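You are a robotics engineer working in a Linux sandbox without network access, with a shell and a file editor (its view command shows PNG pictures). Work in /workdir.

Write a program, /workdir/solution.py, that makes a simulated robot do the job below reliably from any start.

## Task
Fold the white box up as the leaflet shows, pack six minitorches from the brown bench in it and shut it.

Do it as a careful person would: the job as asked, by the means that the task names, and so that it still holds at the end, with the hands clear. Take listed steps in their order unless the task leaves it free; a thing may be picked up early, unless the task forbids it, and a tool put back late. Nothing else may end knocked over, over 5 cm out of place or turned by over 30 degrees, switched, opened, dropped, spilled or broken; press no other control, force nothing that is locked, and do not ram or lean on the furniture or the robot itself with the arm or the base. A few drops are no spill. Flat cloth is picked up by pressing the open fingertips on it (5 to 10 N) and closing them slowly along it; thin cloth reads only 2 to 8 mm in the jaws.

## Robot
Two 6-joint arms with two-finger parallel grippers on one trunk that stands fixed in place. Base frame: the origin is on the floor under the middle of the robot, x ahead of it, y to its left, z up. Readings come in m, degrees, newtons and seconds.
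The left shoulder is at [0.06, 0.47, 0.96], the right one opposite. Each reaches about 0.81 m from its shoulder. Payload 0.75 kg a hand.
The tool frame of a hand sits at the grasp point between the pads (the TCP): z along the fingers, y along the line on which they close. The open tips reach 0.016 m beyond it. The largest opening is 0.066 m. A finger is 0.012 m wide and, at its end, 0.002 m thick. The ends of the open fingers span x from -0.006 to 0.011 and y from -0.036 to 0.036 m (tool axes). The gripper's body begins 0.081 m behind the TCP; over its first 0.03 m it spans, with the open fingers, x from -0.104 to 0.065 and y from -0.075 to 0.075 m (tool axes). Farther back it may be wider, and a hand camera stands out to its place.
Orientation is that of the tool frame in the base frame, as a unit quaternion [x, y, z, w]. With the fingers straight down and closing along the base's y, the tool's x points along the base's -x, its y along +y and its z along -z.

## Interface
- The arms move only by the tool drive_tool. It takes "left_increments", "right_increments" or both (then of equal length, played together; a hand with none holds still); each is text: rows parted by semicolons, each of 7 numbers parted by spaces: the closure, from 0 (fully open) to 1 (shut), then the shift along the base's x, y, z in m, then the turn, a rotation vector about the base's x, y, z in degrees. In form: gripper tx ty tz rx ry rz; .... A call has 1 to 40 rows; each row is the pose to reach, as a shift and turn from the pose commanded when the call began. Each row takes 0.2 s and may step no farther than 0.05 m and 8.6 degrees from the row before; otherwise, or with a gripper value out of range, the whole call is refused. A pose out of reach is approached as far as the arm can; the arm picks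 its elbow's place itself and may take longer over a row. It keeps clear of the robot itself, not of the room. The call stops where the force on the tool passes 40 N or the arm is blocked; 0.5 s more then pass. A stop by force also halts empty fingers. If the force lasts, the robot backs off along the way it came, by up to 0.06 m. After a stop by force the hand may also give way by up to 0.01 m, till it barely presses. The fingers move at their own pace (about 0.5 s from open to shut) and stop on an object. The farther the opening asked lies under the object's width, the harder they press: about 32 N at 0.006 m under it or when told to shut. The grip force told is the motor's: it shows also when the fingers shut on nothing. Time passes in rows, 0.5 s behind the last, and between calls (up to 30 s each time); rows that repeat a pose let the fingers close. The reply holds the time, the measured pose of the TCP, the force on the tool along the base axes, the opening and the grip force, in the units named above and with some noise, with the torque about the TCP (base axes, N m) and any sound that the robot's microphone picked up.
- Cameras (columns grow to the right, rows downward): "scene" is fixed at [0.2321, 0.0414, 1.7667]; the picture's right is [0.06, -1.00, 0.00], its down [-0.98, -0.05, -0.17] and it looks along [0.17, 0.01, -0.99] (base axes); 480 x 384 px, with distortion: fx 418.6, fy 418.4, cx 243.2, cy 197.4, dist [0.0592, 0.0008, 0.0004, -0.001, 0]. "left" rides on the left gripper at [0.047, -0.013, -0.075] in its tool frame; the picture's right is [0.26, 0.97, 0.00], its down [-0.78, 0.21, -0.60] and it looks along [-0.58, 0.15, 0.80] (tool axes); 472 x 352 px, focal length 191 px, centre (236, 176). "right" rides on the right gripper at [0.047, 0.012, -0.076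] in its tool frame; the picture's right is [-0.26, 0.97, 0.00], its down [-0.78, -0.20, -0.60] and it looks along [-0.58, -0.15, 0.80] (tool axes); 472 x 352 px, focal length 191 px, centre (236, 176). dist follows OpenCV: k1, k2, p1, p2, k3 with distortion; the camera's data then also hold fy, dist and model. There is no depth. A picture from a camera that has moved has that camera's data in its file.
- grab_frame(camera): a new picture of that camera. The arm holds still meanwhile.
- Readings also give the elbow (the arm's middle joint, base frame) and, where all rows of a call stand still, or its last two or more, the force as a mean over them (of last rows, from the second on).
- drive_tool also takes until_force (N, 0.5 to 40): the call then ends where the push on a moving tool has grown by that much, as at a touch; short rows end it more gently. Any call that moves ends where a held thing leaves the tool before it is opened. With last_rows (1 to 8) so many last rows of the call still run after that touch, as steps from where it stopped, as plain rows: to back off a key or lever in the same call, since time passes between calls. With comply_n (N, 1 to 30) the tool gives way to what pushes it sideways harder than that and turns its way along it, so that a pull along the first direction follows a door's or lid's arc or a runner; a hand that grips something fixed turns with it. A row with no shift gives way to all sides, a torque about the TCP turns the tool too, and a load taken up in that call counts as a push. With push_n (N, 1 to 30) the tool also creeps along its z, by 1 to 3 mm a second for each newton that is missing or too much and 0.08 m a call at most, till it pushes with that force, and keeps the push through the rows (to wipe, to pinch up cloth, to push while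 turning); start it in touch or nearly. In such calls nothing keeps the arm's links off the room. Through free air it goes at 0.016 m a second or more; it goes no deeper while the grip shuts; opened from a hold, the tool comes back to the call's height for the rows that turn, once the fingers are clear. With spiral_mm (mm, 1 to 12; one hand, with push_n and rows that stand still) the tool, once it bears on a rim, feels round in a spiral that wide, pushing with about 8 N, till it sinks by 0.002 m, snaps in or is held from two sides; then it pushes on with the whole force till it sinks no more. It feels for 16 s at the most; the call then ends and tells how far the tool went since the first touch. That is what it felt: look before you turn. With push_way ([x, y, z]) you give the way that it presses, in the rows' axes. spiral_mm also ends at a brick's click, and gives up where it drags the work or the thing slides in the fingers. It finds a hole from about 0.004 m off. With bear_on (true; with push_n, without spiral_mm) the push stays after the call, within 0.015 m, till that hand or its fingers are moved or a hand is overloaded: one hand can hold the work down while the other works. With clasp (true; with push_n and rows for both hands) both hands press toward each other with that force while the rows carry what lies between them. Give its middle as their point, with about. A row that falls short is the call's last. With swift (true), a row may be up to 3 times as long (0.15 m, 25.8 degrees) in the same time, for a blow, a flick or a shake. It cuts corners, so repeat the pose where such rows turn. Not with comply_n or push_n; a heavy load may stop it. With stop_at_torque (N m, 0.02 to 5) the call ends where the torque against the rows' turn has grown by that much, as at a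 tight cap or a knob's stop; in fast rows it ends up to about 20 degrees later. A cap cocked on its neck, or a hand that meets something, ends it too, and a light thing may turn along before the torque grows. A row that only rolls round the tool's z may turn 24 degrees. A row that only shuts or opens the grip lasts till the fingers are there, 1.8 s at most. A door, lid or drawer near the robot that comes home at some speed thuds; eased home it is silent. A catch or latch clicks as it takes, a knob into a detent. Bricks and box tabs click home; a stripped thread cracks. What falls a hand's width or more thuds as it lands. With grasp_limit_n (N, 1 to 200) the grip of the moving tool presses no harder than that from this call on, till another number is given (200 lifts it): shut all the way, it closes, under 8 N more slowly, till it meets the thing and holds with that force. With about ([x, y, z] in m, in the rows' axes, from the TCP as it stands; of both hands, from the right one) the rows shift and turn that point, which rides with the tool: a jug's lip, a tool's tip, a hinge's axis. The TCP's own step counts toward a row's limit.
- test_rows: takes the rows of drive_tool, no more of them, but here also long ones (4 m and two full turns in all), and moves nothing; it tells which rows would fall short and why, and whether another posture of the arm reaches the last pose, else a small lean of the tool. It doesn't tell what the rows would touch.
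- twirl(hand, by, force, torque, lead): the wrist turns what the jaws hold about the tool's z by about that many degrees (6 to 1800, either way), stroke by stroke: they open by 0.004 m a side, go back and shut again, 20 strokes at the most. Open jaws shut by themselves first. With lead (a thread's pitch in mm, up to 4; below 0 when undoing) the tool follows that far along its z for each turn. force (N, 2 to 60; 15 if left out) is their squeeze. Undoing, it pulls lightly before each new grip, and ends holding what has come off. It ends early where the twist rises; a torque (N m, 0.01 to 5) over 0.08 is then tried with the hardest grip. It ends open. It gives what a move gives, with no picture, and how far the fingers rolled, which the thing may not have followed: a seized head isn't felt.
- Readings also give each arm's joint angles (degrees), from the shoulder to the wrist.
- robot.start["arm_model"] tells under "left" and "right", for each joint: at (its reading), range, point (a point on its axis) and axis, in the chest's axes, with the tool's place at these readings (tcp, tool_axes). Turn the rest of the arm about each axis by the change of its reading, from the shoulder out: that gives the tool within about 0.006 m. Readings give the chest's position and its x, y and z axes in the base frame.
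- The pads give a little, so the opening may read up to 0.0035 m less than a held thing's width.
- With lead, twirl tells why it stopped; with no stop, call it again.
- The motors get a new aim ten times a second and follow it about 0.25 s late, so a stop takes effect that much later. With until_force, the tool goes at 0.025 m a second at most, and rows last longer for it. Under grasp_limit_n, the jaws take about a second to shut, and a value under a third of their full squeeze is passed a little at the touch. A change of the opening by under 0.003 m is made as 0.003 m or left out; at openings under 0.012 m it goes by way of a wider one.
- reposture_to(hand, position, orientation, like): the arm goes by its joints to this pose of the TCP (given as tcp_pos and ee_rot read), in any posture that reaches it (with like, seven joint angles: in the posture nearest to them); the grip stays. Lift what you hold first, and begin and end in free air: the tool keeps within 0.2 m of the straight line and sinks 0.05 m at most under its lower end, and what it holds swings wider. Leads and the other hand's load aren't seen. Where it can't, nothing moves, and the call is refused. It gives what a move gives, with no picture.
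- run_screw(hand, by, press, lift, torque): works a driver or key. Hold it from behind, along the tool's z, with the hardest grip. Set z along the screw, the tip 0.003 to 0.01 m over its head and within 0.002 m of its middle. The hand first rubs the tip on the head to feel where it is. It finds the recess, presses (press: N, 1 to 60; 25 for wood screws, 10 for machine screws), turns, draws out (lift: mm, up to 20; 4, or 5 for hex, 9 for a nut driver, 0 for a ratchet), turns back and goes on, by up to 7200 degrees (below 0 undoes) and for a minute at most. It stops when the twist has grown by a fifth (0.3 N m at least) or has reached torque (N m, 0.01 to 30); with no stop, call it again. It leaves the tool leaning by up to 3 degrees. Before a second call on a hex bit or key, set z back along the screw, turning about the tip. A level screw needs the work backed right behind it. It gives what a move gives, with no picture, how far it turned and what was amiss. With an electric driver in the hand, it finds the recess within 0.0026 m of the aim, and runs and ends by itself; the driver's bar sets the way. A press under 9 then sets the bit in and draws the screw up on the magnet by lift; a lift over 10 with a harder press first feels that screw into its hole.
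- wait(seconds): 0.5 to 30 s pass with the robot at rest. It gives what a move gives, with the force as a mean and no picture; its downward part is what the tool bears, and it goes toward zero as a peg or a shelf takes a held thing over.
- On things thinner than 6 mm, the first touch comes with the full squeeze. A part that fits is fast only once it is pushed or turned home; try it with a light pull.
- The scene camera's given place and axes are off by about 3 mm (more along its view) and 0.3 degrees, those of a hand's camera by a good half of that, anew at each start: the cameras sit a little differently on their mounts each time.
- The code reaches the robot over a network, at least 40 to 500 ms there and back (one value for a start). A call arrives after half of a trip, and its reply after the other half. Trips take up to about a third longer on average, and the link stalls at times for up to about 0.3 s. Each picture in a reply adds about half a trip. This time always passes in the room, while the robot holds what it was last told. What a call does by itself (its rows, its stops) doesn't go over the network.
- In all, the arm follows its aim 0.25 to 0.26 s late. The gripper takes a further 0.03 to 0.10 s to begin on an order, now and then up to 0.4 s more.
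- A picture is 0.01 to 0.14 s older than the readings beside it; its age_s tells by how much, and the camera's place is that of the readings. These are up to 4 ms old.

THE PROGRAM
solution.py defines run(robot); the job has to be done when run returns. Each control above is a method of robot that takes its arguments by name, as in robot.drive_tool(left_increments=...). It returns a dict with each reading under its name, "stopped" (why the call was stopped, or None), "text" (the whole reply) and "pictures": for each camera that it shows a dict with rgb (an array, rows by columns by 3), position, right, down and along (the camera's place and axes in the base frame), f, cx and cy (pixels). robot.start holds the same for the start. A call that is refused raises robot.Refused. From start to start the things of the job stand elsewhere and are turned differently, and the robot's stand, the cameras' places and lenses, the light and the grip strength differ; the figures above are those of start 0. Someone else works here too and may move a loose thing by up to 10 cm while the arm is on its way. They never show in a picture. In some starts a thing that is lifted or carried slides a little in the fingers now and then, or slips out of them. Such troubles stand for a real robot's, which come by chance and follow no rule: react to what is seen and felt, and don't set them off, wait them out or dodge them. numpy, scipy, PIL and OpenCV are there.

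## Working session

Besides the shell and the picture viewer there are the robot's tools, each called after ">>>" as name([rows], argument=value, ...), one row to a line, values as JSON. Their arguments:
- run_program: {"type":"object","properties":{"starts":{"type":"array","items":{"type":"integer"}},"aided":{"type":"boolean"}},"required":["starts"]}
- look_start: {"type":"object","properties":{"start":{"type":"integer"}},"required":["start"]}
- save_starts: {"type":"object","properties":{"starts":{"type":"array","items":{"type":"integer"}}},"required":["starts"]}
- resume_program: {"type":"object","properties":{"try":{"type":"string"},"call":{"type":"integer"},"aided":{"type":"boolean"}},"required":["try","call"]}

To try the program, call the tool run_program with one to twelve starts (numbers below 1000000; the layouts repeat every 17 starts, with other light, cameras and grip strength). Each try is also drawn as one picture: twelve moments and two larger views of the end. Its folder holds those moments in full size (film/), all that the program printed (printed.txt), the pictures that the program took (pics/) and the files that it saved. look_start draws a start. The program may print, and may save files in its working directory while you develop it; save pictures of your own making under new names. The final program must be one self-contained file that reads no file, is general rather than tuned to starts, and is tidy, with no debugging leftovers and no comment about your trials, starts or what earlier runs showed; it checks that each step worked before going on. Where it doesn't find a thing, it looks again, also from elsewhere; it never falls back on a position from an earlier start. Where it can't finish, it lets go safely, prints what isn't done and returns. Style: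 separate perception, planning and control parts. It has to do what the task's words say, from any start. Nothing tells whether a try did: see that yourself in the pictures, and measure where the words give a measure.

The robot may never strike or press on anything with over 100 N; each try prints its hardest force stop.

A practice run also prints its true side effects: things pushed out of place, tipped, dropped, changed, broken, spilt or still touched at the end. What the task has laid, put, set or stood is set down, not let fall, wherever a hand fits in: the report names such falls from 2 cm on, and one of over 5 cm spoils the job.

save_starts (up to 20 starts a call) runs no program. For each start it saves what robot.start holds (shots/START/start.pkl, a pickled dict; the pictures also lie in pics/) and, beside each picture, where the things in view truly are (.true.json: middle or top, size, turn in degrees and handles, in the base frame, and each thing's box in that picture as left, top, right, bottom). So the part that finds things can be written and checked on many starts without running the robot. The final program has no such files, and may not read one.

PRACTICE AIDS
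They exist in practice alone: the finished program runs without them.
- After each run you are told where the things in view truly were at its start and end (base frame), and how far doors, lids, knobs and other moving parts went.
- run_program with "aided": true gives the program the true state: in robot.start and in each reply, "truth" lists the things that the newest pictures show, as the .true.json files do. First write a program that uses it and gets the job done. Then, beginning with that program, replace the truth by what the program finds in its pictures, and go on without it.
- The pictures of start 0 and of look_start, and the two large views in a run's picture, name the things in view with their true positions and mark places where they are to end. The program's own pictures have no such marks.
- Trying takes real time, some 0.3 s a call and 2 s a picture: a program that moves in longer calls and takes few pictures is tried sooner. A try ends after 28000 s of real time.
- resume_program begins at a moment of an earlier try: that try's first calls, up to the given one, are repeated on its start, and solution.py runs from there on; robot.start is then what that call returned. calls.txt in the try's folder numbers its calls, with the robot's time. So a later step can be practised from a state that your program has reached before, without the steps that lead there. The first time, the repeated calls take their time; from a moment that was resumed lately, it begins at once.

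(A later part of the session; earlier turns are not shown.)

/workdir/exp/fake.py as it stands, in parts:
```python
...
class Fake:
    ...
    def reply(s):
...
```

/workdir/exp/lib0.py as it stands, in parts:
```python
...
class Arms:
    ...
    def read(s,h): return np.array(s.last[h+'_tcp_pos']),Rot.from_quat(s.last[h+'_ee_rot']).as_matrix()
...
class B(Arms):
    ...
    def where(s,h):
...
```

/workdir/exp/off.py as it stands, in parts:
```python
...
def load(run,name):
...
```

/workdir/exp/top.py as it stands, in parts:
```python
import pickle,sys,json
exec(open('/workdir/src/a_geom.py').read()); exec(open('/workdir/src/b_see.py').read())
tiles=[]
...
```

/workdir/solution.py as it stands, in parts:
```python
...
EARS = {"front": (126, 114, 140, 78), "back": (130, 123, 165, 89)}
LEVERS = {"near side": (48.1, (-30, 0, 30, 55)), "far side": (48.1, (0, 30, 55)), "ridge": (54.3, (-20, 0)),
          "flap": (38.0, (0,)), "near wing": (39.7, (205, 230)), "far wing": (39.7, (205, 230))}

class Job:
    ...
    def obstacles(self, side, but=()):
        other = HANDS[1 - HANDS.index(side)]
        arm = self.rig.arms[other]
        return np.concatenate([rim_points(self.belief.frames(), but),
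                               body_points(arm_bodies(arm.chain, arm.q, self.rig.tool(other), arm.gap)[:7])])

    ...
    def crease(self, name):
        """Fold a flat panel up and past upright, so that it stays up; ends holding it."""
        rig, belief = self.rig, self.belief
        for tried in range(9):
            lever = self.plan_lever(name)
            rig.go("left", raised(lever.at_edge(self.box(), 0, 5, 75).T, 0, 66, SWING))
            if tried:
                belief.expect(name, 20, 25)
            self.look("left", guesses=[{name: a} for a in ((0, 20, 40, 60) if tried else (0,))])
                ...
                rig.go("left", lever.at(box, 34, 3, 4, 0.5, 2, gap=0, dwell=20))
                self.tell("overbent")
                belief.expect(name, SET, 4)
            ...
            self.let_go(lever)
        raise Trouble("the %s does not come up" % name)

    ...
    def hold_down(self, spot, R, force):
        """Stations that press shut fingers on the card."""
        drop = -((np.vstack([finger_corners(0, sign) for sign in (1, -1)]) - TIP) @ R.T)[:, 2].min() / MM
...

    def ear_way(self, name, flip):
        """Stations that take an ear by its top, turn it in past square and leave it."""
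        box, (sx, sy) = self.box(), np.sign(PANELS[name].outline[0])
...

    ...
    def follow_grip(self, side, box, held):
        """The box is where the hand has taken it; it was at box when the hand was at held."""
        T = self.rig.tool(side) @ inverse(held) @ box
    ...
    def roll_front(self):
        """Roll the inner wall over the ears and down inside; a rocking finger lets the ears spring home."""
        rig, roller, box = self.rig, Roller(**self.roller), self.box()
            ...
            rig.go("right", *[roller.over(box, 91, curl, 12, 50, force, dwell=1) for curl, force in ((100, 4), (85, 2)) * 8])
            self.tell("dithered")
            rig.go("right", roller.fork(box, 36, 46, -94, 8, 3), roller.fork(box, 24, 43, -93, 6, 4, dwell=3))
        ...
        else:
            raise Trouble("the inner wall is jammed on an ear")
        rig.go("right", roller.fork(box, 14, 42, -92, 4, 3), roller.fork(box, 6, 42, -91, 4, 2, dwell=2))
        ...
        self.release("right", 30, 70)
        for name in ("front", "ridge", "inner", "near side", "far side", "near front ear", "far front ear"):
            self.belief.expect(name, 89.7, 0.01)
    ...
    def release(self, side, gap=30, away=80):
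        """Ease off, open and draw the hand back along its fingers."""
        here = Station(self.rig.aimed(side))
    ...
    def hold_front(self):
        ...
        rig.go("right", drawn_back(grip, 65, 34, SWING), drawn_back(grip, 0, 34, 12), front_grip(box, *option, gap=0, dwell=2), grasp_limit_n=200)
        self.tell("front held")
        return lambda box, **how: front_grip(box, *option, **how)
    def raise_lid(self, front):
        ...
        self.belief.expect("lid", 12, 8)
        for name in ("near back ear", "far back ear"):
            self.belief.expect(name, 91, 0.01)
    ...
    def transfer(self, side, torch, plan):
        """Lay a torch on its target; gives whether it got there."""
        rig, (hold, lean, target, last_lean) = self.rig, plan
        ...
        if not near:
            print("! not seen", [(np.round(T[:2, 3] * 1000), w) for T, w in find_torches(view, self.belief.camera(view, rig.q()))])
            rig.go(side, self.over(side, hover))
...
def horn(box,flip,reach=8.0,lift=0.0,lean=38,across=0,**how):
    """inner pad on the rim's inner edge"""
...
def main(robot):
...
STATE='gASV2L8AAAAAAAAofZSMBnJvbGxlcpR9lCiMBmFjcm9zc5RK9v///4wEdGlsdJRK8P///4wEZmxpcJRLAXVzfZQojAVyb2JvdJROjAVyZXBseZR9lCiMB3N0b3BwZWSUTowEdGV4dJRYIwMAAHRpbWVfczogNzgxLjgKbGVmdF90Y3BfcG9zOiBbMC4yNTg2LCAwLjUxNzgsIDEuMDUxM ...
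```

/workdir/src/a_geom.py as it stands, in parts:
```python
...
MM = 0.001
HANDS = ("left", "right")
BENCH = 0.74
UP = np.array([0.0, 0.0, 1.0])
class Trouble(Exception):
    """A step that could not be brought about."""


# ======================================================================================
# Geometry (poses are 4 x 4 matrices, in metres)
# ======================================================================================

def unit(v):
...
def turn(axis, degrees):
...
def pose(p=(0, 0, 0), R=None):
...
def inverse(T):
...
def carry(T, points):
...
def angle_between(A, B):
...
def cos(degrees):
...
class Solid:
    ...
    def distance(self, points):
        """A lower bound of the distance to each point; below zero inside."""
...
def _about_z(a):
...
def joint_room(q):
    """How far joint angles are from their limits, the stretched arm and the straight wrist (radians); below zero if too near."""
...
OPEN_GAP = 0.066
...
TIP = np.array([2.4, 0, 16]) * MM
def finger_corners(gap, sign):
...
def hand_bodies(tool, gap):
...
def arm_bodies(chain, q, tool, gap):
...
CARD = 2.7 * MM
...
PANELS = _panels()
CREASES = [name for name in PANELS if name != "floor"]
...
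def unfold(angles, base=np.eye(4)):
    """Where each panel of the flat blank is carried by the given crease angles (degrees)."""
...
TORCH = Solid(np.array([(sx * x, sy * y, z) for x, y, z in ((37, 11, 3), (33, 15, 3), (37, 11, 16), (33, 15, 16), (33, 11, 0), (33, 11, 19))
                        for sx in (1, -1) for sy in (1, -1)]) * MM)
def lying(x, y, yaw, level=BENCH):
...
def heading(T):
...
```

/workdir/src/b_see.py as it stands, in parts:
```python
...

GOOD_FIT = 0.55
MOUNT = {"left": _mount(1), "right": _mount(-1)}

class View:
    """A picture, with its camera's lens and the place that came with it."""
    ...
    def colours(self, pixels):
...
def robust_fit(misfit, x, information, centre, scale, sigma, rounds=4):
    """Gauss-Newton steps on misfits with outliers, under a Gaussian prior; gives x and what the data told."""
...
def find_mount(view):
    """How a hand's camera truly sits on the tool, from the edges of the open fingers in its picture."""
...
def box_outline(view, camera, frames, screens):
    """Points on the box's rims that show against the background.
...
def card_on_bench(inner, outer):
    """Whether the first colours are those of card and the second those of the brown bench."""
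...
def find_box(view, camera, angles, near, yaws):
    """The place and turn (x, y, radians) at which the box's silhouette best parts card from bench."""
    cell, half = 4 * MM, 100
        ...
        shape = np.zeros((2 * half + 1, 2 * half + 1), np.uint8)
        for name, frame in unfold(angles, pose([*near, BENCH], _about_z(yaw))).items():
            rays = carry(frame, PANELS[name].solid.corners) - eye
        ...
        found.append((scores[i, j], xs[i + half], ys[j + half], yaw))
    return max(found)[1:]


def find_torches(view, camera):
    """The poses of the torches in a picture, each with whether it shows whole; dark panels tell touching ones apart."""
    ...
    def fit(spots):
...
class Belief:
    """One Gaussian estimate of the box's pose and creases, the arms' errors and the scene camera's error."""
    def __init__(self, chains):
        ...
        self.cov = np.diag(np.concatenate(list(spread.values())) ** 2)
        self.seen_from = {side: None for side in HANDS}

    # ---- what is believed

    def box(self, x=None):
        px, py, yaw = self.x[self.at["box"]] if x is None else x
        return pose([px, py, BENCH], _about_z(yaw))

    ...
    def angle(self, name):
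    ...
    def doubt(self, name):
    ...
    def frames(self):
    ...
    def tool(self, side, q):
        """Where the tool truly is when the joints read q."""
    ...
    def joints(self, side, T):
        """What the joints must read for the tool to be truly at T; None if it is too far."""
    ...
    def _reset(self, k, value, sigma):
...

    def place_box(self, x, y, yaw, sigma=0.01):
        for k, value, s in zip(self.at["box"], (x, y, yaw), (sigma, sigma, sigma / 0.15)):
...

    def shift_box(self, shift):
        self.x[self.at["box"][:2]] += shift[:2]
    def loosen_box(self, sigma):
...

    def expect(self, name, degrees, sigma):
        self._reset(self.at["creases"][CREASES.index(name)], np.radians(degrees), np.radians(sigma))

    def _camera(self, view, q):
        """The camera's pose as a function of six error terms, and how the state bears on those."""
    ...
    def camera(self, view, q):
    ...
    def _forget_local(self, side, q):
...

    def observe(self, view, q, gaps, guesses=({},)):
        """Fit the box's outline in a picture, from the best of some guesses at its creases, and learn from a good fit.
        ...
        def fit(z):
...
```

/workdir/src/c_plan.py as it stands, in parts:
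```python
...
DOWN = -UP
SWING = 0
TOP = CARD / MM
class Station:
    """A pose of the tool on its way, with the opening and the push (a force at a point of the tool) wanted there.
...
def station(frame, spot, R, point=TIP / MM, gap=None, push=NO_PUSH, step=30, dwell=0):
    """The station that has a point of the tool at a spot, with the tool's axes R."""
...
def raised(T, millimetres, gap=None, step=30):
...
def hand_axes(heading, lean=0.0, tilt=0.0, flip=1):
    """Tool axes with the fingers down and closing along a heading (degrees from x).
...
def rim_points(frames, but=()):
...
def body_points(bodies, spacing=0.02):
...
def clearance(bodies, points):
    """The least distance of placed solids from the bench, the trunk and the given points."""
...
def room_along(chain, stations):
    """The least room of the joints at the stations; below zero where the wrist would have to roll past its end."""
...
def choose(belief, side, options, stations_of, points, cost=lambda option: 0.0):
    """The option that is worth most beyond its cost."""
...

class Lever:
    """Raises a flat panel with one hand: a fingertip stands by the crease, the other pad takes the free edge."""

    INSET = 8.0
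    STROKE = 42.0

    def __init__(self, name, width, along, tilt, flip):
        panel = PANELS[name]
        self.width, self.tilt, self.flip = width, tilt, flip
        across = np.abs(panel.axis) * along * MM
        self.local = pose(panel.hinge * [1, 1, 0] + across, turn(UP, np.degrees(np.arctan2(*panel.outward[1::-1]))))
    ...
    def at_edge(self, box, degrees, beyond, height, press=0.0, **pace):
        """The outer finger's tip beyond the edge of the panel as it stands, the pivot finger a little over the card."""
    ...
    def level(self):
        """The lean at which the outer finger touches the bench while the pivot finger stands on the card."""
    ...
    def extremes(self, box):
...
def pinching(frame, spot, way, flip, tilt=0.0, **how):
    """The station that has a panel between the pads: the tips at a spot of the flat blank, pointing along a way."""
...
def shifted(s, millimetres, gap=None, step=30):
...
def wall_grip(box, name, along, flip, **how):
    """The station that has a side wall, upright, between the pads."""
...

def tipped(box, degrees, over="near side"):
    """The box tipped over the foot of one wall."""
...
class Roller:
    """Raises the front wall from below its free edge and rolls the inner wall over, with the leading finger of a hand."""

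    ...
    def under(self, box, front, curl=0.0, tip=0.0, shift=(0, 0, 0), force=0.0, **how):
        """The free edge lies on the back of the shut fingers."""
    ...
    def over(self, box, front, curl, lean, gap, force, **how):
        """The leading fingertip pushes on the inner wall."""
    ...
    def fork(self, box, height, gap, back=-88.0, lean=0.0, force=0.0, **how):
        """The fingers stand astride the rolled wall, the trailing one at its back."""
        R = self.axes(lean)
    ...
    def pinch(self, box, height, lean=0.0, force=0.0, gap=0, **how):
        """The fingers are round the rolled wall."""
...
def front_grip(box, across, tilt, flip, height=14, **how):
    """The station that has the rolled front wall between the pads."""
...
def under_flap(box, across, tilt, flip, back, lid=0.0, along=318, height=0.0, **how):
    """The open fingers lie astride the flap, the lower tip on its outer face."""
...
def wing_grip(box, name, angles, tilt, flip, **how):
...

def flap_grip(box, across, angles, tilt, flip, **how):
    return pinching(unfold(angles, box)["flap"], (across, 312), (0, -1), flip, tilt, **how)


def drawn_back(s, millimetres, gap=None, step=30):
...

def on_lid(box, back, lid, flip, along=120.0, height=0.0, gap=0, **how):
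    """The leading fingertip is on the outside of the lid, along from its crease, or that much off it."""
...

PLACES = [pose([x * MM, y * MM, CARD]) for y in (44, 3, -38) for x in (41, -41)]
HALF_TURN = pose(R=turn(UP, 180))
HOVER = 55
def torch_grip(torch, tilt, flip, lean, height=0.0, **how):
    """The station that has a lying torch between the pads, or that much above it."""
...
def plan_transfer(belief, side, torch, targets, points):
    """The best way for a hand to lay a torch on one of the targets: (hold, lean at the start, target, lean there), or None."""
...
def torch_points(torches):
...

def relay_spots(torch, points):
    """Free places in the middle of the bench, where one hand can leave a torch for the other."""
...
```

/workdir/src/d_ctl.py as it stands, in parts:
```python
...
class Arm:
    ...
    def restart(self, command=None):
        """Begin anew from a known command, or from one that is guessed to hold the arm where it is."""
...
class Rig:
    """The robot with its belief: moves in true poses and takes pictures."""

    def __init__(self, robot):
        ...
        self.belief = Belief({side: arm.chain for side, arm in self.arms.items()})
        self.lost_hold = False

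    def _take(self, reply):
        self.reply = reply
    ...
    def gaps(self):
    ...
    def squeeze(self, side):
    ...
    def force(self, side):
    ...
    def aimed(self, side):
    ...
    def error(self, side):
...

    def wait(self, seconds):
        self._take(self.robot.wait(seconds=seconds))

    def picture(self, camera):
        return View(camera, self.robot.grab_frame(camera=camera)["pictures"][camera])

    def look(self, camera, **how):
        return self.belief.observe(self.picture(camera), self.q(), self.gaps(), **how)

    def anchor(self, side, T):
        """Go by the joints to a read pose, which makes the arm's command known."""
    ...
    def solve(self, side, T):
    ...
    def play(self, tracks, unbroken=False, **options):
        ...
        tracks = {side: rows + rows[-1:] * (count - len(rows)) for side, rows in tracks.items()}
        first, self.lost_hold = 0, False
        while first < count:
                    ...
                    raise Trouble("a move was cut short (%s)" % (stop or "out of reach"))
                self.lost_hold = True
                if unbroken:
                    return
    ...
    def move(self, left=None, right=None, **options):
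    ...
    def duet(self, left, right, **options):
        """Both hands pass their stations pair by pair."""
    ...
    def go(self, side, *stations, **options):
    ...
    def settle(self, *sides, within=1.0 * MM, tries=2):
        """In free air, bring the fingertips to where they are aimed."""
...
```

```bash
cd /workdir && cp -r src src_old1 && python3 - <<'EOF'
import re
p='src/b_see.py'; s=open(p).read()

s=s.replace('''GOOD_FIT = 0.55
MOUNT''','''GOOD_FIT = 0.6
SURPRISE = 45.0
MOUNT''')
s=s.replace('''        self.seen_from = {side: None for side in HANDS}

''','''        self.seen_from = {side: None for side in HANDS}
        self.states = [{}]

''')
a=s.index('    def place_box(self'); b=s.index('    def shift_box')
s=s[:a]+'''    def place_box(self, T, sigma=0.01):
        for k, value, s in zip(self.at["box"], (*T[:2, 3], heading(T)), (sigma, sigma, sigma / 0.15)):
            self._reset(k, value, s)

'''+s[b:]
a=s.index('    def expect(self'); b=s.index('    def _camera')
s=s[:a]+'''    def expect(self, angles, sigma):
        """Take these creases to stand at these angles, give or take sigma degrees."""
        for name, degrees in angles.items():
            self._reset(self.at["creases"][CREASES.index(name)], np.radians(degrees), np.radians(sigma))
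        self.states = [{}]

    def suspect(self, *states):
        """Take some creases to stand near one of these sets of angles, till a picture tells which."""
        self.expect(states[0], 10)
        self.states = states

'''+s[b:]
a=s.index('    def observe(self')
s=s[:a]+'''    def _fit(self, view, place, screens, loose, centre, information):
        """Fit the camera's error, the box's pose and the loose creases to a picture.

        Gives the share of the outline that was found, the fitted values and what the picture told of them.
        """
        angles = self.angles()

        def frames_at(z):
            return unfold({**angles, **dict(zip(loose, np.degrees(z[9:])))}, self.box(z[6:9]))

        def misfit(z):
            T = np.array(list(frames_at(z).values()))[owner]
            points = np.einsum("nij,nj->ni", T[:, :3, :3], flat) + T[:, :3, 3]
            return ((view.pixels(place(z[:6]), points) - seen) * normals).sum(1)

        z = centre
        for radius in (8, 5, 3, 3) if view.name == "scene" else (22, 13, 7, 4, 3):
            owner, flat, pixels, normals = box_outline(view, place(z[:6]), frames_at(z), screens)
            found = view.steps(pixels, normals, radius, lambda c: c[..., 2], card_on_bench)
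            good = np.isfinite(found)
            if good.sum() < 12:
                return 0.0, z, None
            beyond, card = view.colours(pixels + 3.5 * normals), np.nanmedian(view.colours(pixels - 2.5 * normals)[good], 0)
            telling = good | card_on_bench(card, beyond) | (beyond[:, 2] > 0.72 * card[2])
            owner, flat, normals, seen = owner[good], flat[good], normals[good], (pixels + normals * found[:, None])[good]
            z, told = robust_fit(misfit, z, information, centre, radius / 6, 1.0, rounds=3)
        return (np.abs(misfit(z)) < 0.8).sum() / max(telling.sum(), len(good) / 2), z, told

    def observe(self, view, q, gaps):
        """Learn from the box's outline in a picture; gives False, and learns nothing, where it does not fit the belief."""
        if view.name != "scene":
            self._forget_local(view.name, q[view.name])
        place, H = self._camera(view, q)
        loose = [name for name in CREASES if self.doubt(name) > 0.02]
        H = np.vstack([H, np.eye(len(self.x))[np.r_[self.at["box"], self.at["creases"][[CREASES.index(n) for n in loose]]]]])
        spread = H @ self.cov @ H.T
        information, eye = np.linalg.inv(spread), self.camera(view, q)[:3, 3]
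        screens = [(solid, frame) for solid, frame in self.screens(q, gaps) if solid.distance(carry(inverse(frame), eye)) > 0]
        fits = []
        for state in self.states:
            x = self.x.copy()
            x[self.at["creases"]] = np.radians(list({**self.angles(), **state}.values()))
            fits.append((*self._fit(view, place, screens, loose, H @ x, information), x))
        share, z, told, x = max(fits, key=lambda fit: fit[0])
        change = z - H @ x
        self.last = share, change @ information @ change, [round(f[0], 2) for f in fits]  #dev
        if share < GOOD_FIT or change @ information @ change > SURPRISE:
            return False
        gain = self.cov @ H.T @ information
        self.x, self.states = x + gain @ change, [{}]
        self.cov = self.cov - gain @ (spread - np.linalg.inv(told + information)) @ gain.T
        self.cov = (self.cov + self.cov.T) / 2
        return True

    def follow(self, view, q, gaps):
        """Learn from a picture, if need be taking the box to have moved a little."""
        if self.observe(view, q, gaps):
            return True
        self.loosen_box(0.02)
        return self.observe(view, q, gaps)

    def search(self, view, q, gaps, most_turn):
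        """Learn from a picture in which the box may be anywhere, turned by up to so many degrees."""
        known = self.box()
        yaws = heading(known) + np.radians(np.arange(-most_turn, most_turn + 1, 4))
        for state in self.states:
            self.place_box(find_box(view, self.camera(view, q), {**self.angles(), **state}, known[:2, 3], yaws), 0.02)
            if self.observe(view, q, gaps):
                return True
        self.place_box(known, 0.02)
        return False
'''
s=s.replace('"""The place and turn (x, y, radians) at which the box\'s silhouette best parts card from bench."""','"""The pose at which the box\'s silhouette best parts card from bench."""')
s=s.replace("    return max(found)[1:]\n","    return lying(*max(found)[1:])\n")
s=s.replace('''        px, py, yaw = self.x[self.at["box"]] if x is None else x
        return pose([px, py, BENCH], _about_z(yaw))''','''        return lying(*(self.x[self.at["box"]] if x is None else x))''')
s=s.replace("unfold(angles, pose([*near, BENCH], _about_z(yaw)))","unfold(angles, lying(*near, yaw))")
open(p,'w').write(s)

p='src/d_ctl.py'; s=open(p).read()
a=s.index('    def look(self'); b=s.index('    def anchor')
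s=s[:a]+s[b:]
a=s.index('    def wait(self'); b=s.index('    def picture')
s=s[:a]+s[b:]
open(p,'w').write(s)

p='src/c_plan.py'; s=open(p).read()
s=s.replace('''class Lever:
    """Raises a flat panel with one hand: a fingertip stands by the crease, the other pad takes the free edge."""

    INSET = 8.0
    STROKE = 42.0

    def __init__(self, name, width, along, tilt, flip):
        panel = PANELS[name]
        self.width, self.tilt, self.flip = width, tilt, flip
''','''def lifted(chain, T, height):
    """A pose raised to a height, and drawn toward the shoulder as far as the arm's reach demands."""
    rise, inward = UP * max(height - T[2, 3], 0), unit((chain.shoulder - T[:3, 3]) * [1, 1, 0])
    tries = (pose(rise + inward * pull) @ T for pull in (0, 0.02, 0.04, 0.07, 0.1, 0.14))
    return next((U for U in tries if joint_room(chain.joints(U)) > 0.06), T)


def airway(belief, side, q, gap, end, points):
    """Stations that lead through free air to the end, no higher than it takes to clear the points."""
    chain, start, ways = belief.chains[side], belief.tool(side, q), []
    if joint_room(belief.joints(side, end.T)) < 0:
        raise Trouble("the %s hand cannot reach %s" % (side, np.round(end.T[:3, 3], 3)))

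    def room(T):
        return clearance(hand_bodies(T, max(gap, end.gap or 0)), points)

    enough = min(0.03, room(start) - 3 * MM, room(end.T) - 3 * MM)
    for height in BENCH + np.array([0, 0.14, 0.2, 0.26, 0.32]):
        poses = [lifted(chain, T, height) for T in (start, end.T) if T[2, 3] < height - 0.01] + [end.T]
        path = [q] + [belief.joints(side, T) for T in poses]
        if min(map(joint_room, path[1:])) >= 0:
            least = min(room(belief.tool(side, a + (b - a) * share)) for a, b in zip(path, path[1:]) for share in np.arange(1, 12) / 12)
            ways.append((least, [Station(T, end.gap, step=SWING) for T in poses]))
            if least > enough:
                break
    return max(ways, key=lambda way: way[0])[1]


def gaze(spot, toward, lean=0.0):
    """The station of an upright open hand whose camera looks down and toward a heading."""
    return Station(pose(spot, hand_axes(toward + 90, 0, -lean)), OPEN_GAP, step=SWING)


class Lever:
    """Raises a flat side wall with one hand: a fingertip stands by the crease, the other pad takes the free edge."""

    WIDTH = 48.1
    INSET = 8.0
    STROKE = 42.0

    def __init__(self, name, along, tilt, flip):
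        panel = PANELS[name]
        self.name, self.tilt, self.flip = name, tilt, flip
''')
s=s.replace("self.width","self.WIDTH")
a=s.index('def on_lid('); b=s.index('PLACES = [')
s=s[:a]+'''def horn(box, flip, reach, lift, gap, **how):
    """The leaning hand is hooked over the rolled wall; its leading finger reaches that far past the inner rim."""
    return station(box, (0, -78.5, 51 + lift), hand_axes(90, 38, 0, flip), (2.4, flip * gap / 2, 16 - reach), gap, **how)


def outside(angles, name, along, height=0.0):
    """The point on the outer face of a panel, or that much off it, on the middle line of the blank."""
    return carry(unfold(angles)[name], np.array([0, along, -height]) * MM) / MM


def on_lid(box, flip, back, lid, along, height=0.0, **how):
    """The shut fingertips are on the outside of the lid, along from its crease."""
    R = hand_axes(90, np.interp(back + lid, [45, 100, 140], [-76, -54, -42]), 0, flip)
    return station(box, outside({"back": back, "lid": lid}, "lid", 134.7 + along, height), R, (2.4, -flip * 1.2, 16), 0, **how)


def behind_lid(box, flip, slack, height, lean, gap, **how):
    """One fingertip is behind the upright back wall, the other on the half-shut lid."""
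    return station(box, (0, 87.85 + slack, height), hand_axes(90, -lean, 0, flip), (2.4, flip * gap / 2, 16), gap, **how)


def near_edge(box, flip, lid, lean, gap, inset=20.0, height=0.0, **how):
    """The leading fingertip is on the lid, inset from the flap's crease."""
    return station(box, outside({"back": 90, "lid": lid}, "lid", 298 - inset, height), hand_axes(90, lean, 0, flip),
                   (2.4, flip * gap / 2, 16), gap, **how)


def round_edge(box, flip, lid, flap, down, **how):
    """The leading fingertip is on the lid, the other one on the flap, down from its crease."""
    angles = {"back": 90, "lid": lid, "flap": flap}
    _, ahead, above = outside(angles, "lid", 278) - outside(angles, "flap", 298 + down)
    return near_edge(box, flip, lid, np.degrees(np.arctan2(above, ahead)), np.hypot(ahead, above), **how)


'''+s[b:]
a=s.index('def relay_spots')
s=s[:a]+'''def is_free(spot, points, margins):
    """Whether no point lies within the margins (along, across) of a torch's place."""
    return (np.abs(carry(inverse(spot), points)[:, :2]) > margins).any(1).all()


def free_spots(xs, ys, points):
    """Places on the bench where there is room for a torch and the fingers round it."""
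    spots = [lying(x, y, np.radians(yaw)) for y in ys for x in xs for yaw in (0, 30, -30)]
    return [T for T in spots if is_free(T, points, [0.05, 0.042])]


def is_near(A, B, distance, degrees):
    """Whether two torches, which are the same either way round, lie alike."""
    return np.linalg.norm((A - B)[:2, 3]) < distance and abs(A[:3, 0] @ B[:3, 0]) > cos(degrees)
'''
open(p,'w').write(s)
EOF
cat > src/e_job.py <<'EOF'


# ======================================================================================
# The job
# ======================================================================================

PARK = {side: gaze([0.26, 0.52 * sign, 1.05], 0) for side, sign in zip(HANDS, (1, -1))}
BOX_LOOKOUTS = [("left", gaze([0.29, 0.2, 1.03], 0)), ("scene", None), ("left", gaze([0.38, 0.33, 1.12], -90, 6)),
                ("right", gaze([0.32, -0.08, 1.03], 90, 6))]
TORCH_LOOKOUTS = [("scene", None), ("right", gaze([0.4, -0.25, 1.09], 90, 6)), ("right", gaze([0.32, -0.13, 1.1], 0, 6)),
                  ("left", gaze([0.3, 0.16, 1.08], -45, 6))]
EAR_PLACE, ROLL_PLACE = lying(0.385, 0.23, 0), lying(0.335, 0.12, 0)
SIDES = ("near side", "far side")
TORCHES = 6
TRIES = 4


class Skills:
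    """What all parts of the job share: looking for the box, getting about, letting go and trying again."""

    def __init__(self, rig):
        self.rig, self.belief = rig, rig.belief

    def box(self):
        return self.belief.box()

    def obstacles(self, side, but=()):
        other = HANDS[1 - HANDS.index(side)]
        arm = self.rig.arms[other]
        return np.concatenate([rim_points(self.belief.frames(), but),
                               body_points(arm_bodies(arm.chain, arm.q, self.rig.tool(other), arm.gap)[:7])])

    def fly(self, side, end):
        arm = self.rig.arms[side]
        if np.abs(self.rig.solve(side, end.T) - arm.goal).max() > 0.02 or end.gap not in (None, arm.asked_gap):
            self.rig.go(side, *airway(self.belief, side, arm.goal, arm.gap, end, self.obstacles(side)))

    def view_from(self, camera, lookout):
        """A picture from a lookout, with what other hands there are out of the way."""
        for side in HANDS:
            if side != camera:
                self.fly(side, PARK[side])
        if lookout:
            self.fly(camera, lookout)
        return self.rig.picture(camera)

    def begin(self):
        rig, start = self.rig, self.rig.robot.start
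        for side in HANDS:
            self.belief.mounts[side] = find_mount(View(side, start["pictures"][side]))
            rig.anchor(side, PARK[side].T)
        self.belief.place_box(EAR_PLACE)
        lookouts = sorted(BOX_LOOKOUTS, key=lambda lookout: lookout[0] != "scene")
        if not any(self.belief.search(self.view_from(*lookout), rig.q(), rig.gaps(), 180) for lookout in lookouts):
            raise Trouble("the box is not to be seen")
        self.belief.follow(self.view_from(*BOX_LOOKOUTS[-1]), rig.q(), rig.gaps())
        self.survey()

    def survey(self):
        """Find the box, from one lookout after another; gives the picture that showed it."""
        rig, belief = self.rig, self.belief
        for lookout in BOX_LOOKOUTS * 2:
            view = self.view_from(*lookout)
            if belief.follow(view, rig.q(), rig.gaps()) or belief.search(view, rig.q(), rig.gaps(), 60):
                return view
        raise Trouble("the box is not to be seen")

    def sight(self, side):
        """Make sure with a hand's camera of where the box is."""
        if not any(self.belief.follow(self.rig.picture(side), self.rig.q(), self.rig.gaps()) for _ in range(2)):
            raise Trouble("the box is not where it was")

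    def approach(self, side, way):
        """Fly to the first of the stations that way() gives and look; gives the stations as they then are."""
        for _ in range(3):
            first = way()[0]
            self.fly(side, first)
            self.sight(side)
            stations = way()
            if np.linalg.norm((stations[0].T - first.T)[:3, 3]) < 0.012:
                break
        return stations

    def check_grip(self, side, what, least=1.0, most=7.0):
        if not least < self.rig.arms[side].gap / MM < most:
            raise Trouble("the %s hand does not hold the %s" % (side, what))

    def release(self, side, gap=30, away=80):
        """Ease off, open and draw the hand back along its fingers."""
        here = Station(self.rig.aimed(side))
        self.rig.go(side, here, drawn_back(here, 0, gap), drawn_back(here, away))
        self.belief.loosen_box(3 * MM)

    def back_off(self):
        """Let go of everything, whatever the hands were at."""
        for side in HANDS[::-1]:
            for away in (70, 30, 0) if self.rig.tool(side)[2, 3] < BENCH + 0.25 else ():
                try:
                    self.release(side, min(self.rig.arms[side].gap / MM + 18, 66), away)
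                    break
                except self.rig.troubles:
                    continue
        self.belief.loosen_box(0.01)

    def carry_out(self, what, act, is_done):
        """Do a step and check it; after a mishap, let go, look and try again."""
        for _ in range(TRIES):
            try:
                act()
                self.survey()
                if is_done():
                    return
                print("Not yet done: %s." % what)
            except self.rig.troubles as trouble:
                print("A mishap (%s): %s." % (what, trouble))
                self.back_off()
                self.survey()
        raise Trouble("it did not work in %d tries" % TRIES)

    def follow_grip(self, side, box, held):
        """The box is where the hand has taken it; it was at box when the hand was at held."""
        T = self.rig.tool(side) @ inverse(held) @ box
        yaw = np.arctan2(T[1, 0] - T[0, 1], T[0, 0] + T[1, 1])
        spot = carry(self.rig.tool(side), TIP) - _about_z(yaw) @ carry(inverse(box) @ held, TIP)
        self.belief.place_box(lying(spot[0], spot[1], yaw), 3 * MM)

    def take_side(self, names, places, goal):
        """Take a side wall with the left hand, so that it can go on to the goal; gives that grip, by the box's pose."""
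        name, along, flip = choose(self.belief, "left", list(itertools.product(names, places, (1, -1))),
                                   lambda option: [wall_grip(box, *option) for box in (self.box(), goal)], self.obstacles("left"),
                                   lambda option: 0.5 * wall_grip(goal, *option).T[1, 0])

        def grip(box, **how):
            return wall_grip(box, name, along, flip, **how)

        def way():
            box = self.box()
            out = box[:3, :3] @ PANELS[name].outward * np.clip((90 - self.belief.angle(name)) / 2, 0, 12)
            gap = 30 + 2.2 * np.linalg.norm(out)
            return [shifted(grip(box), out + 70 * UP, gap), shifted(grip(box), out), grip(box, gap=14), grip(box, gap=0, dwell=2)]

        self.rig.go("left", *self.approach("left", way), grasp_limit_n=30)
        self.tell("side held")  #dev
        self.check_grip("left", name)
        return grip

    def bring_box(self, goal):
        """Slide the box to where the work on it is within reach, unless it is there."""
        for _ in range(3):
            off = inverse(goal) @ self.box()
            if np.linalg.norm(off[:2, 3]) < 0.014 and abs(heading(off)) < np.radians(5):
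                return
            grip = self.take_side([name for name in SIDES if self.belief.angle(name) > 50], (0, 35, -35), goal)
            self.rig.go("left", raised(grip(self.box()).T, 2), raised(grip(goal).T, 2, step=15), grip(goal, dwell=1))
            self.belief.place_box(goal, 8 * MM)
            self.release("left", 36)
            self.survey()


class Folding(Skills):
    """The steps of the leaflet, up to the open box."""

    EARS = {"front": (126, 114, 140, 78), "back": (130, 123, 165, 89)}
    ROLLED = {"front": 89.7, "ridge": 89.7, "inner": 89.7}

    # ---- side walls

    def flat_sides(self):
        return [name for name in SIDES if self.belief.angle(name) < 56]

    def plan_lever(self, names):
        levers = [Lever(*option) for option in itertools.product(names, (-30, 0, 30, 55), (0, -12, 12, -24, 24), (1, -1))]
        return choose(self.belief, "left", levers, lambda lever: lever.extremes(self.box()), self.obstacles("left"),
                      lambda lever: abs(lever.tilt) / 30 + 10 * (lever.name == "far side"))

    def stroke(self, lever, rest):
        """Pinch a wall's edge and lean with it; gives False, with the pinch kept, where the edge slides up by itself."""
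        rig, flat, span = self.rig, rest < 8, lever.span(rest)
        rig.go("left", lever.at_edge(self.box(), rest, 5, 14), lever.at_edge(self.box(), rest, 5, 4, step=5))
        rig.settle("left")
        if flat:
            rig.go("left", lever.at_edge(self.box(), rest, 5, 0, 3, step=3), lever.at_edge(self.box(), rest, -3.5, 0, 3, step=3))
            self.belief.shift_box(-3.5 * MM * (self.box() @ lever.local)[:3, 0])
        box, lean = self.box(), lever.level() if flat else 1
        rig.go("left", lever.at(box, lean, span + 5 * (not flat), 20, step=3), lever.at(box, lean, span - 2, 20, gap=span - 11, dwell=3),
               grasp_limit_n=9)
        self.tell("pinched")  #dev
        if rest > 22 and rig.squeeze("left") < 5:
            return False
        press = 20 + np.clip(0.8 * (22 - rig.force("left")[2]), -3, 10)
        gap = rig.arms["left"].gap / MM
        leans = np.r_[lean, lean + 1.5, np.linspace(lean + 4, lever.STROKE, 9)]
        way = [lever.at(box, degrees, gap - 0.3 * k, press, inset=lever.INSET - (span - 2 - gap).clip(0, 5), gap=max(span - 14.3 - 3.3 * k, 5))
               for k, degrees in enumerate(leans)]
        way[-1].dwell = 20
        rig.go("left", *way, unbroken=True)
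        self.tell("stroke")  #dev
        gap = max(rig.arms["left"].gap / MM + 4, 30)
        rig.go("left", lever.at(box, 24, gap, 8), lever.at(box, 24, gap, height=5), lever.at(box, 20, 66, height=8),
               lever.at(box, 0, 66, height=45))
        self.belief.loosen_box(4 * MM)
        return True

    def crease(self, name):
        """Fold a flat side wall up and past upright, so that it stays up; ends holding it."""
        rig, belief = self.rig, self.belief
        for _ in range(8):
            lever = self.plan_lever([name])
            self.approach("left", lambda: [raised(lever.at_edge(self.box(), 0, 5, 75).T, 0, 66)])
            rest = max(belief.angle(name), 0)
            belief.suspect(*[{name: degrees} for degrees in (20, 0, 40, 62)])
            if self.stroke(lever, rest):
                continue
            box = self.box()
            rig.go("left", lever.at(box, 0, lever.span(rest) - 13, 12), lever.at(box, 0, 8, 9, inset=2),
                   lever.at(box, 0, 3, 5, inset=1.5, gap=0, dwell=3), grasp_limit_n=20)
            self.tell("closed")  #dev
            if 1.2 * MM < rig.arms["left"].gap < 7 * MM:
                rig.go("left", lever.at(box, 34, 3, 4, 0.5, 2, gap=0, dwell=20))
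                self.tell("overbent")  #dev
                belief.expect({name: 67}, 4)
                return lever
            self.leave_side(lever)
        raise Trouble("the %s does not come up" % name)

    def leave_side(self, lever):
        box = self.box()
        self.rig.go("left", lever.at(box, 0, 3, 0, 0.5, 1.5, gap=0), lever.at(box, 0, 12, 0, 3, 2), lever.at(box, 0, 34, 0, 6, 2),
                    lever.at(box, 0, 40, 0, 25, 4), lever.at(box, 0, 40, 0, 80, 4))
        self.belief.loosen_box(3 * MM)

    def fold_sides(self):
        """The first wall is folded where the box lies; by it the box is taken to where the next one is within reach."""
        def place(flat):
            return pose([0.02 * (flat == ["near side"]), 0, 0]) @ EAR_PLACE

        for _ in self.flat_sides():
            flat = self.flat_sides()
            if len(flat) == 1:
                self.bring_box(place(flat))
            lever = self.crease(self.plan_lever(flat).name)
            start, goal = self.box(), place(self.flat_sides())
            self.rig.go("left", lever.at(start, 0, 3, 0, 0.5, 1.5, gap=0), lever.at(start, 0, 3, 0, 3, 1.5, gap=0),
                        lever.at(goal, 0, 3, 0, 3, 1.5, gap=0, step=15), lever.at(goal, 0, 3, 0, 0.5, 1.5, gap=0, dwell=1))
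            self.belief.place_box(goal, 5 * MM)
            self.leave_side(lever)
            self.survey()

    # ---- ears

    def hold_down(self, spot, R):
        """Stations that press shut fingers on the card."""
        drop = -((np.vstack([finger_corners(0, sign) for sign in (1, -1)]) - TIP) @ R.T)[:, 2].min() / MM
        return [station(self.box(), (*spot, TOP + drop + height), R, gap=0, push=DOWN * press, step=step)
                for height, press, step in ((80, 0, 30), (12, 0, 30), (0, 0, 5), (0, 12, 5))]

    def ear_way(self, name, flip):
        """Stations that take an ear by its top, turn it in past square and leave it."""
        box, (sx, sy) = self.box(), np.sign(PANELS[name].outline[0])
        height, along, most, rest = self.EARS[name.split()[1]]
        now, out = int(max(self.belief.angle(name), 0)), sx * box[:3, 0]

        def at(degrees, **how):
            frame = unfold({PANELS[name].parent: 90, name: degrees}, box)[name]
            return pinching(frame, (sx * height, sy * along), (-sx, 0), flip, **how)

        return ([shifted(at(now), 12 * out + 70 * UP, 56), shifted(at(now), 12 * out), at(now, gap=14), at(now, gap=0, dwell=2)],
                [at(degrees) for degrees in range(now + 20, most, 20)] + [at(most, dwell=12)],
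                [*[at(degrees) for degrees in range(most - 20, rest + 10, -20)], at(rest + 4), shifted(at(rest + 2), 2 * out, 26),
                 shifted(at(rest + 2), 6 * out + 60 * UP)])

    def fold_ear(self, name):
        rig, belief = self.rig, self.belief
        self.bring_box(EAR_PLACE)
        flip = max((1, -1), key=lambda flip: room_along(belief.chains["left"], sum(self.ear_way(name, flip), [])))
        swept = body_points([body for s in self.ear_way(name, flip)[1] for body in hand_bodies(s.T, 0)])
        spot = (65 if name.startswith("near") else -60, -172)
        R = choose(belief, "right", [hand_axes(0, *option) for option in itertools.product((-12, 0, 12), (28, 35), (1, -1))],
                   lambda R: self.hold_down(spot, R)[2:3], swept)
        rig.go("right", *self.approach("right", lambda: self.hold_down(spot, R)))
        self.tell("held")  #dev
        rig.go("left", *self.approach("left", lambda: self.ear_way(name, flip)[0]), grasp_limit_n=20)
        self.tell("took " + name)  #dev
        self.check_grip("left", name)
        _, bend, leave = self.ear_way(name, flip)
        belief.suspect(*[{name: degrees} for degrees in (0, 30, 55, 80)])
        rig.go("left", *bend)
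        self.tell("bent")  #dev
        self.check_grip("left", name)
        rig.go("left", *leave)
        belief.expect({name: self.EARS[name.split()[1]][-1]}, 4)
        self.release("right", None, 60)

    # ---- front wall

    def is_rolled(self):
        return all(abs(self.belief.angle(name) - 90) < 12 for name in ("front", "ridge"))

    def fold_front(self):
        if self.is_rolled():
            return
        rig, belief, flat = self.rig, self.belief, self.belief.angle("front") < 35
        self.bring_box(EAR_PLACE if flat else ROLL_PLACE)
        grip = self.take_side(["far side"], [35], ROLL_PLACE)
        start = self.box()
        rollers = [Roller(*option) for option in itertools.product((-10, 5, 20), (-8, -16, -24), (1, -1))]
        walls = rim_points(unfold({"near side": 90, "far side": 90, **self.ROLLED}, ROLL_PLACE))
        roller = choose(belief, "right", rollers,
                        lambda roller: [roller.under(start, 0, 0, 22), roller.fork(ROLL_PLACE, 6, 44, -92, 4), roller.fork(ROLL_PLACE, 6, 9, lean=4)],
                        np.vstack([walls, body_points(hand_bodies(grip(ROLL_PLACE).T, 0))]), lambda roller: abs(roller.tilt) / 60)
        if flat:
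            self.raise_front(grip, roller)
        else:
            rig.go("left", grip(start, push=[0, -2, -14]))
            self.fly("right", roller.under(start, 25, 15, shift=(0, -20, 0)))
        belief.suspect({"front": 50, "ridge": 50, "inner": 45}, {"front": 50, "ridge": 45, "inner": 10},
                       {"front": 80, "ridge": 60, "inner": 50}, self.ROLLED)
        self.roll_front(roller)
        self.release("left")

    def raise_front(self, grip, roller):
        """Tip the box to get a finger under the inner wall, and take it along to where that is rolled."""
        rig, start, goal = self.rig, self.box(), ROLL_PLACE
        self.fly("right", roller.under(start, 0, 0, 22, (0, -25, 50)))
        rig.move(left=[grip(tipped(start, 22), step=12)], right=[roller.under(start, 0, 0, 22, (0, -25, -5))])
        self.tell("lifted")  #dev
        self.check_grip("left", "far side")
        self.belief.suspect(*[{"front": front, "ridge": front / 3, "inner": front / 3} for front in (0, 18)])
        rig.go("right", roller.under(start, 0, 0, 22, (0, 0, -5), step=8), roller.under(start, 7, 6, 22, force=1, step=8))
        steps = ((start, 16, 10, 15), (start, 26, 13, 8), (start, 36, 15, 1), (goal, 36, 15, 1))
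        rig.duet([grip(tipped(box, tip), step=12, push=-1.5 * box[:3, 1]) for box, _, _, tip in steps],
                 [roller.under(box, front, curl, tip, force=2, step=12) for box, front, curl, tip in steps])
        rig.go("left", grip(goal, push=[0, -2, 0]), grip(goal, push=[0, -2, -14]))
        self.follow_grip("left", goal, grip(goal).T)
        self.tell("raised")  #dev
        self.check_grip("left", "far side")

    def roll_front(self, roller):
        """Roll the inner wall over the ears and down inside; a rocking finger lets the ears spring home."""
        rig, box = self.rig, self.box()
        rig.go("right", *[roller.over(box, front, 18, lean, 0, 2) for front, lean in ((50, 54), (64, 50), (78, 45), (91, 40))],
               *[roller.over(box, 91, curl, lean, 52, 3) for curl, lean in ((30, 34), (45, 28), (60, 23), (75, 18), (90, 14))])
        self.tell("swept")  #dev
        for _ in range(4):
            rig.go("right", *[roller.over(box, 91, curl, 12, 50, force, dwell=1) for curl, force in ((100, 4), (85, 2)) * 8])
            self.tell("dithered")  #dev
            rig.go("right", roller.fork(box, 36, 46, -94, 8, 3), roller.fork(box, 24, 43, -93, 6, 4, dwell=3))
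            self.tell("astride")  #dev
            if rig.error("right")[2] < 9 * MM:
                break
        else:
            raise Trouble("the inner wall is jammed on an ear")
        rig.go("right", roller.fork(box, 14, 42, -92, 4, 3), roller.fork(box, 6, 42, -91, 4, 2, dwell=2))
        rig.go("right", *[roller.fork(box, 6, gap, -88.5, 5, dwell=1) for gap in (32, 22, 14)], roller.pinch(box, 6, 6, dwell=3),
               grasp_limit_n=200)
        self.tell("pinched")  #dev
        self.check_grip("right", "rolled wall", 6, 14)
        for _ in range(4):
            rig.go("right", roller.pinch(box, 6, 0, 12, dwell=1), roller.pinch(box, 6), roller.pinch(box, 6, gap=15, dwell=1),
                   roller.pinch(box, 22, 3, gap=15))
            heard = rig.reply["text"]
            rig.go("right", roller.pinch(box, 22, 3, dwell=4), roller.pinch(box, 18, 0, 22, dwell=1), roller.pinch(box, 8, -3, 22),
                   grasp_limit_n=14)
            self.tell("slid")  #dev
            if "click" in heard + rig.reply["text"]:
                self.belief.expect(self.ROLLED, 4)
                break
        rig.go("right", roller.pinch(box, 6))
        self.belief.shift_box(box[:3, 1] * np.clip(rig.error("right") @ box[:3, 1], -4 * MM, 4 * MM))
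        self.release("right", 30, 70)
        self.press_ridge()
        self.belief.expect({name: 89.7 for name in (*SIDES, "near front ear", "far front ear")}, 5)

    def press_ridge(self):
        rig, box = self.rig, self.box()

        def way(option):
            return [station(box, (0, -82.5, height), hand_axes(0, *option), gap=0, push=DOWN * press, step=step, dwell=dwell)
                    for height, press, step, dwell in ((80, 0, SWING, 0), (62, 0, 8, 0), (53, 22, 4, 10), (53, 0, 4, 0), (80, 0, 30, 0))]

        stations = way(choose(self.belief, "right", list(itertools.product((8, 16, 24, 32), (0,), (1, -1))), way, self.obstacles("right"),
                              lambda option: option[0] / 30))
        rig.go("right", *stations[:2])
        rig.settle("right")
        rig.go("right", *stations[2:])

    # ---- lid, wings and flap

    def take_front(self):
        """Take the rolled wall with the right hand; gives that grip, by the box's pose."""
        self.belief.expect({name: 89.7 for name in (*self.ROLLED, *SIDES, "near front ear", "far front ear")}, 0.01)
        self.bring_box(ROLL_PLACE)
        option = choose(self.belief, "right", list(itertools.product((-10, -40), (-10, -20, -30), (1, -1))),
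                        lambda option: [front_grip(self.box(), *option)], self.obstacles("right"),
                        lambda option: -option[1] / 60 - option[0] / 100)

        def grip(box, **how):
            return front_grip(box, *option, **how)

        def way():
            box = self.box()
            return [drawn_back(grip(box), 75, 34), drawn_back(grip(box), 0, 34, 12), grip(box, gap=0, dwell=2)]

        self.rig.go("right", *self.approach("right", way), grasp_limit_n=200)
        self.tell("front held")  #dev
        self.check_grip("right", "front wall", 6, 12)
        return grip

    def raise_lid(self):
        """Tip the box to get a finger under the flap, and swing the back wall up by it."""
        rig, front = self.rig, self.take_front()
        box = self.box()

        def way(option):
            def at(*angles, **how):
                return under_flap(box, 0, *option, *angles, **how)
            return [at(0, along=348, height=130), at(0, along=348, height=12), at(0, height=12, step=10),
                    *[at(back) for back in (12, 25, 40, 55, 70, 85)], at(91, 12), at(91, 25, dwell=12), at(85, 12), at(70, 8), at(52, 8)]

        stations = way(choose(self.belief, "left", list(itertools.product((0, -12, 12), (1, -1))), way, self.obstacles("left"),
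                              lambda option: abs(option[0]) / 30))
        self.fly("left", stations[0])
        self.belief.suspect({"back": 38, "lid": 7}, {"back": 0, "lid": 0}, {"back": 20, "lid": 4})
        rig.go("right", front(tipped(box, 14, "front"), push=2 * DOWN, step=10))
        self.tell("tipped")  #dev
        self.check_grip("right", "front wall", 6, 12)
        rig.go("left", *stations[1:3])
        rig.move(left=stations[3:4], right=[front(box, push=2 * DOWN, step=10), front(box, push=8 * DOWN)])
        rig.go("left", *stations[4:-3])
        self.tell("up")  #dev
        rig.go("left", *stations[-3:], drawn_back(stations[-1], 70))
        self.release("right")

    def bend(self, name, yaw, grip, options, cost, most):
        """Turn the box so that a wing or the flap is within reach, take that by its edge and overbend it.

        grip(box, angles, option) gives the station that holds it.
        """
        rig, belief, front = self.rig, self.belief, self.take_front()
        goal = ROLL_PLACE @ pose(R=turn(UP, yaw))
        rig.go("right", front(self.box()), front(goal, step=15), front(goal, push=8 * DOWN))
        belief.place_box(goal, 4 * MM)

        def way(option):
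            box, rest = self.box(), belief.angles()

            def at(degrees, **how):
                return grip(box, {**rest, name: degrees}, option, **how)

            now = rest[name]
            return [drawn_back(at(now), 55, 60), drawn_back(at(now), 20), at(now, step=15), at(now, gap=14), at(now, gap=0, dwell=2),
                    *[at(degrees) for degrees in range(int(now) + 20, most, 20)], at(most, dwell=15),
                    *[at(share * most) for share in (0.85, 0.7, 0.55)]]

        option = choose(belief, "left", options, way, self.obstacles("left", ("flap",)), cost)
        stations = self.approach("left", lambda: way(option))
        rig.go("left", *stations[:2])
        rig.settle("left")
        rig.go("left", *stations[2:5], grasp_limit_n=200)
        self.tell("took " + name + str(option))  #dev
        self.check_grip("left", name)
        belief.suspect(*[{name: share * most} for share in (0.55, 0.36, 0.18, 0)])
        rig.go("left", *stations[5:-3])
        self.tell("bent")  #dev
        self.check_grip("left", name)
        rig.go("left", *stations[-3:])
        self.release("left", 24, 60)
        belief.expect({name: 0.55 * most}, 3)
        for other, sigma in (("back", 3), ("lid", 3), ("flap", 7)):
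            belief.expect({other: belief.angle(other)}, sigma)
        rig.go("right", front(goal), front(ROLL_PLACE, step=15))
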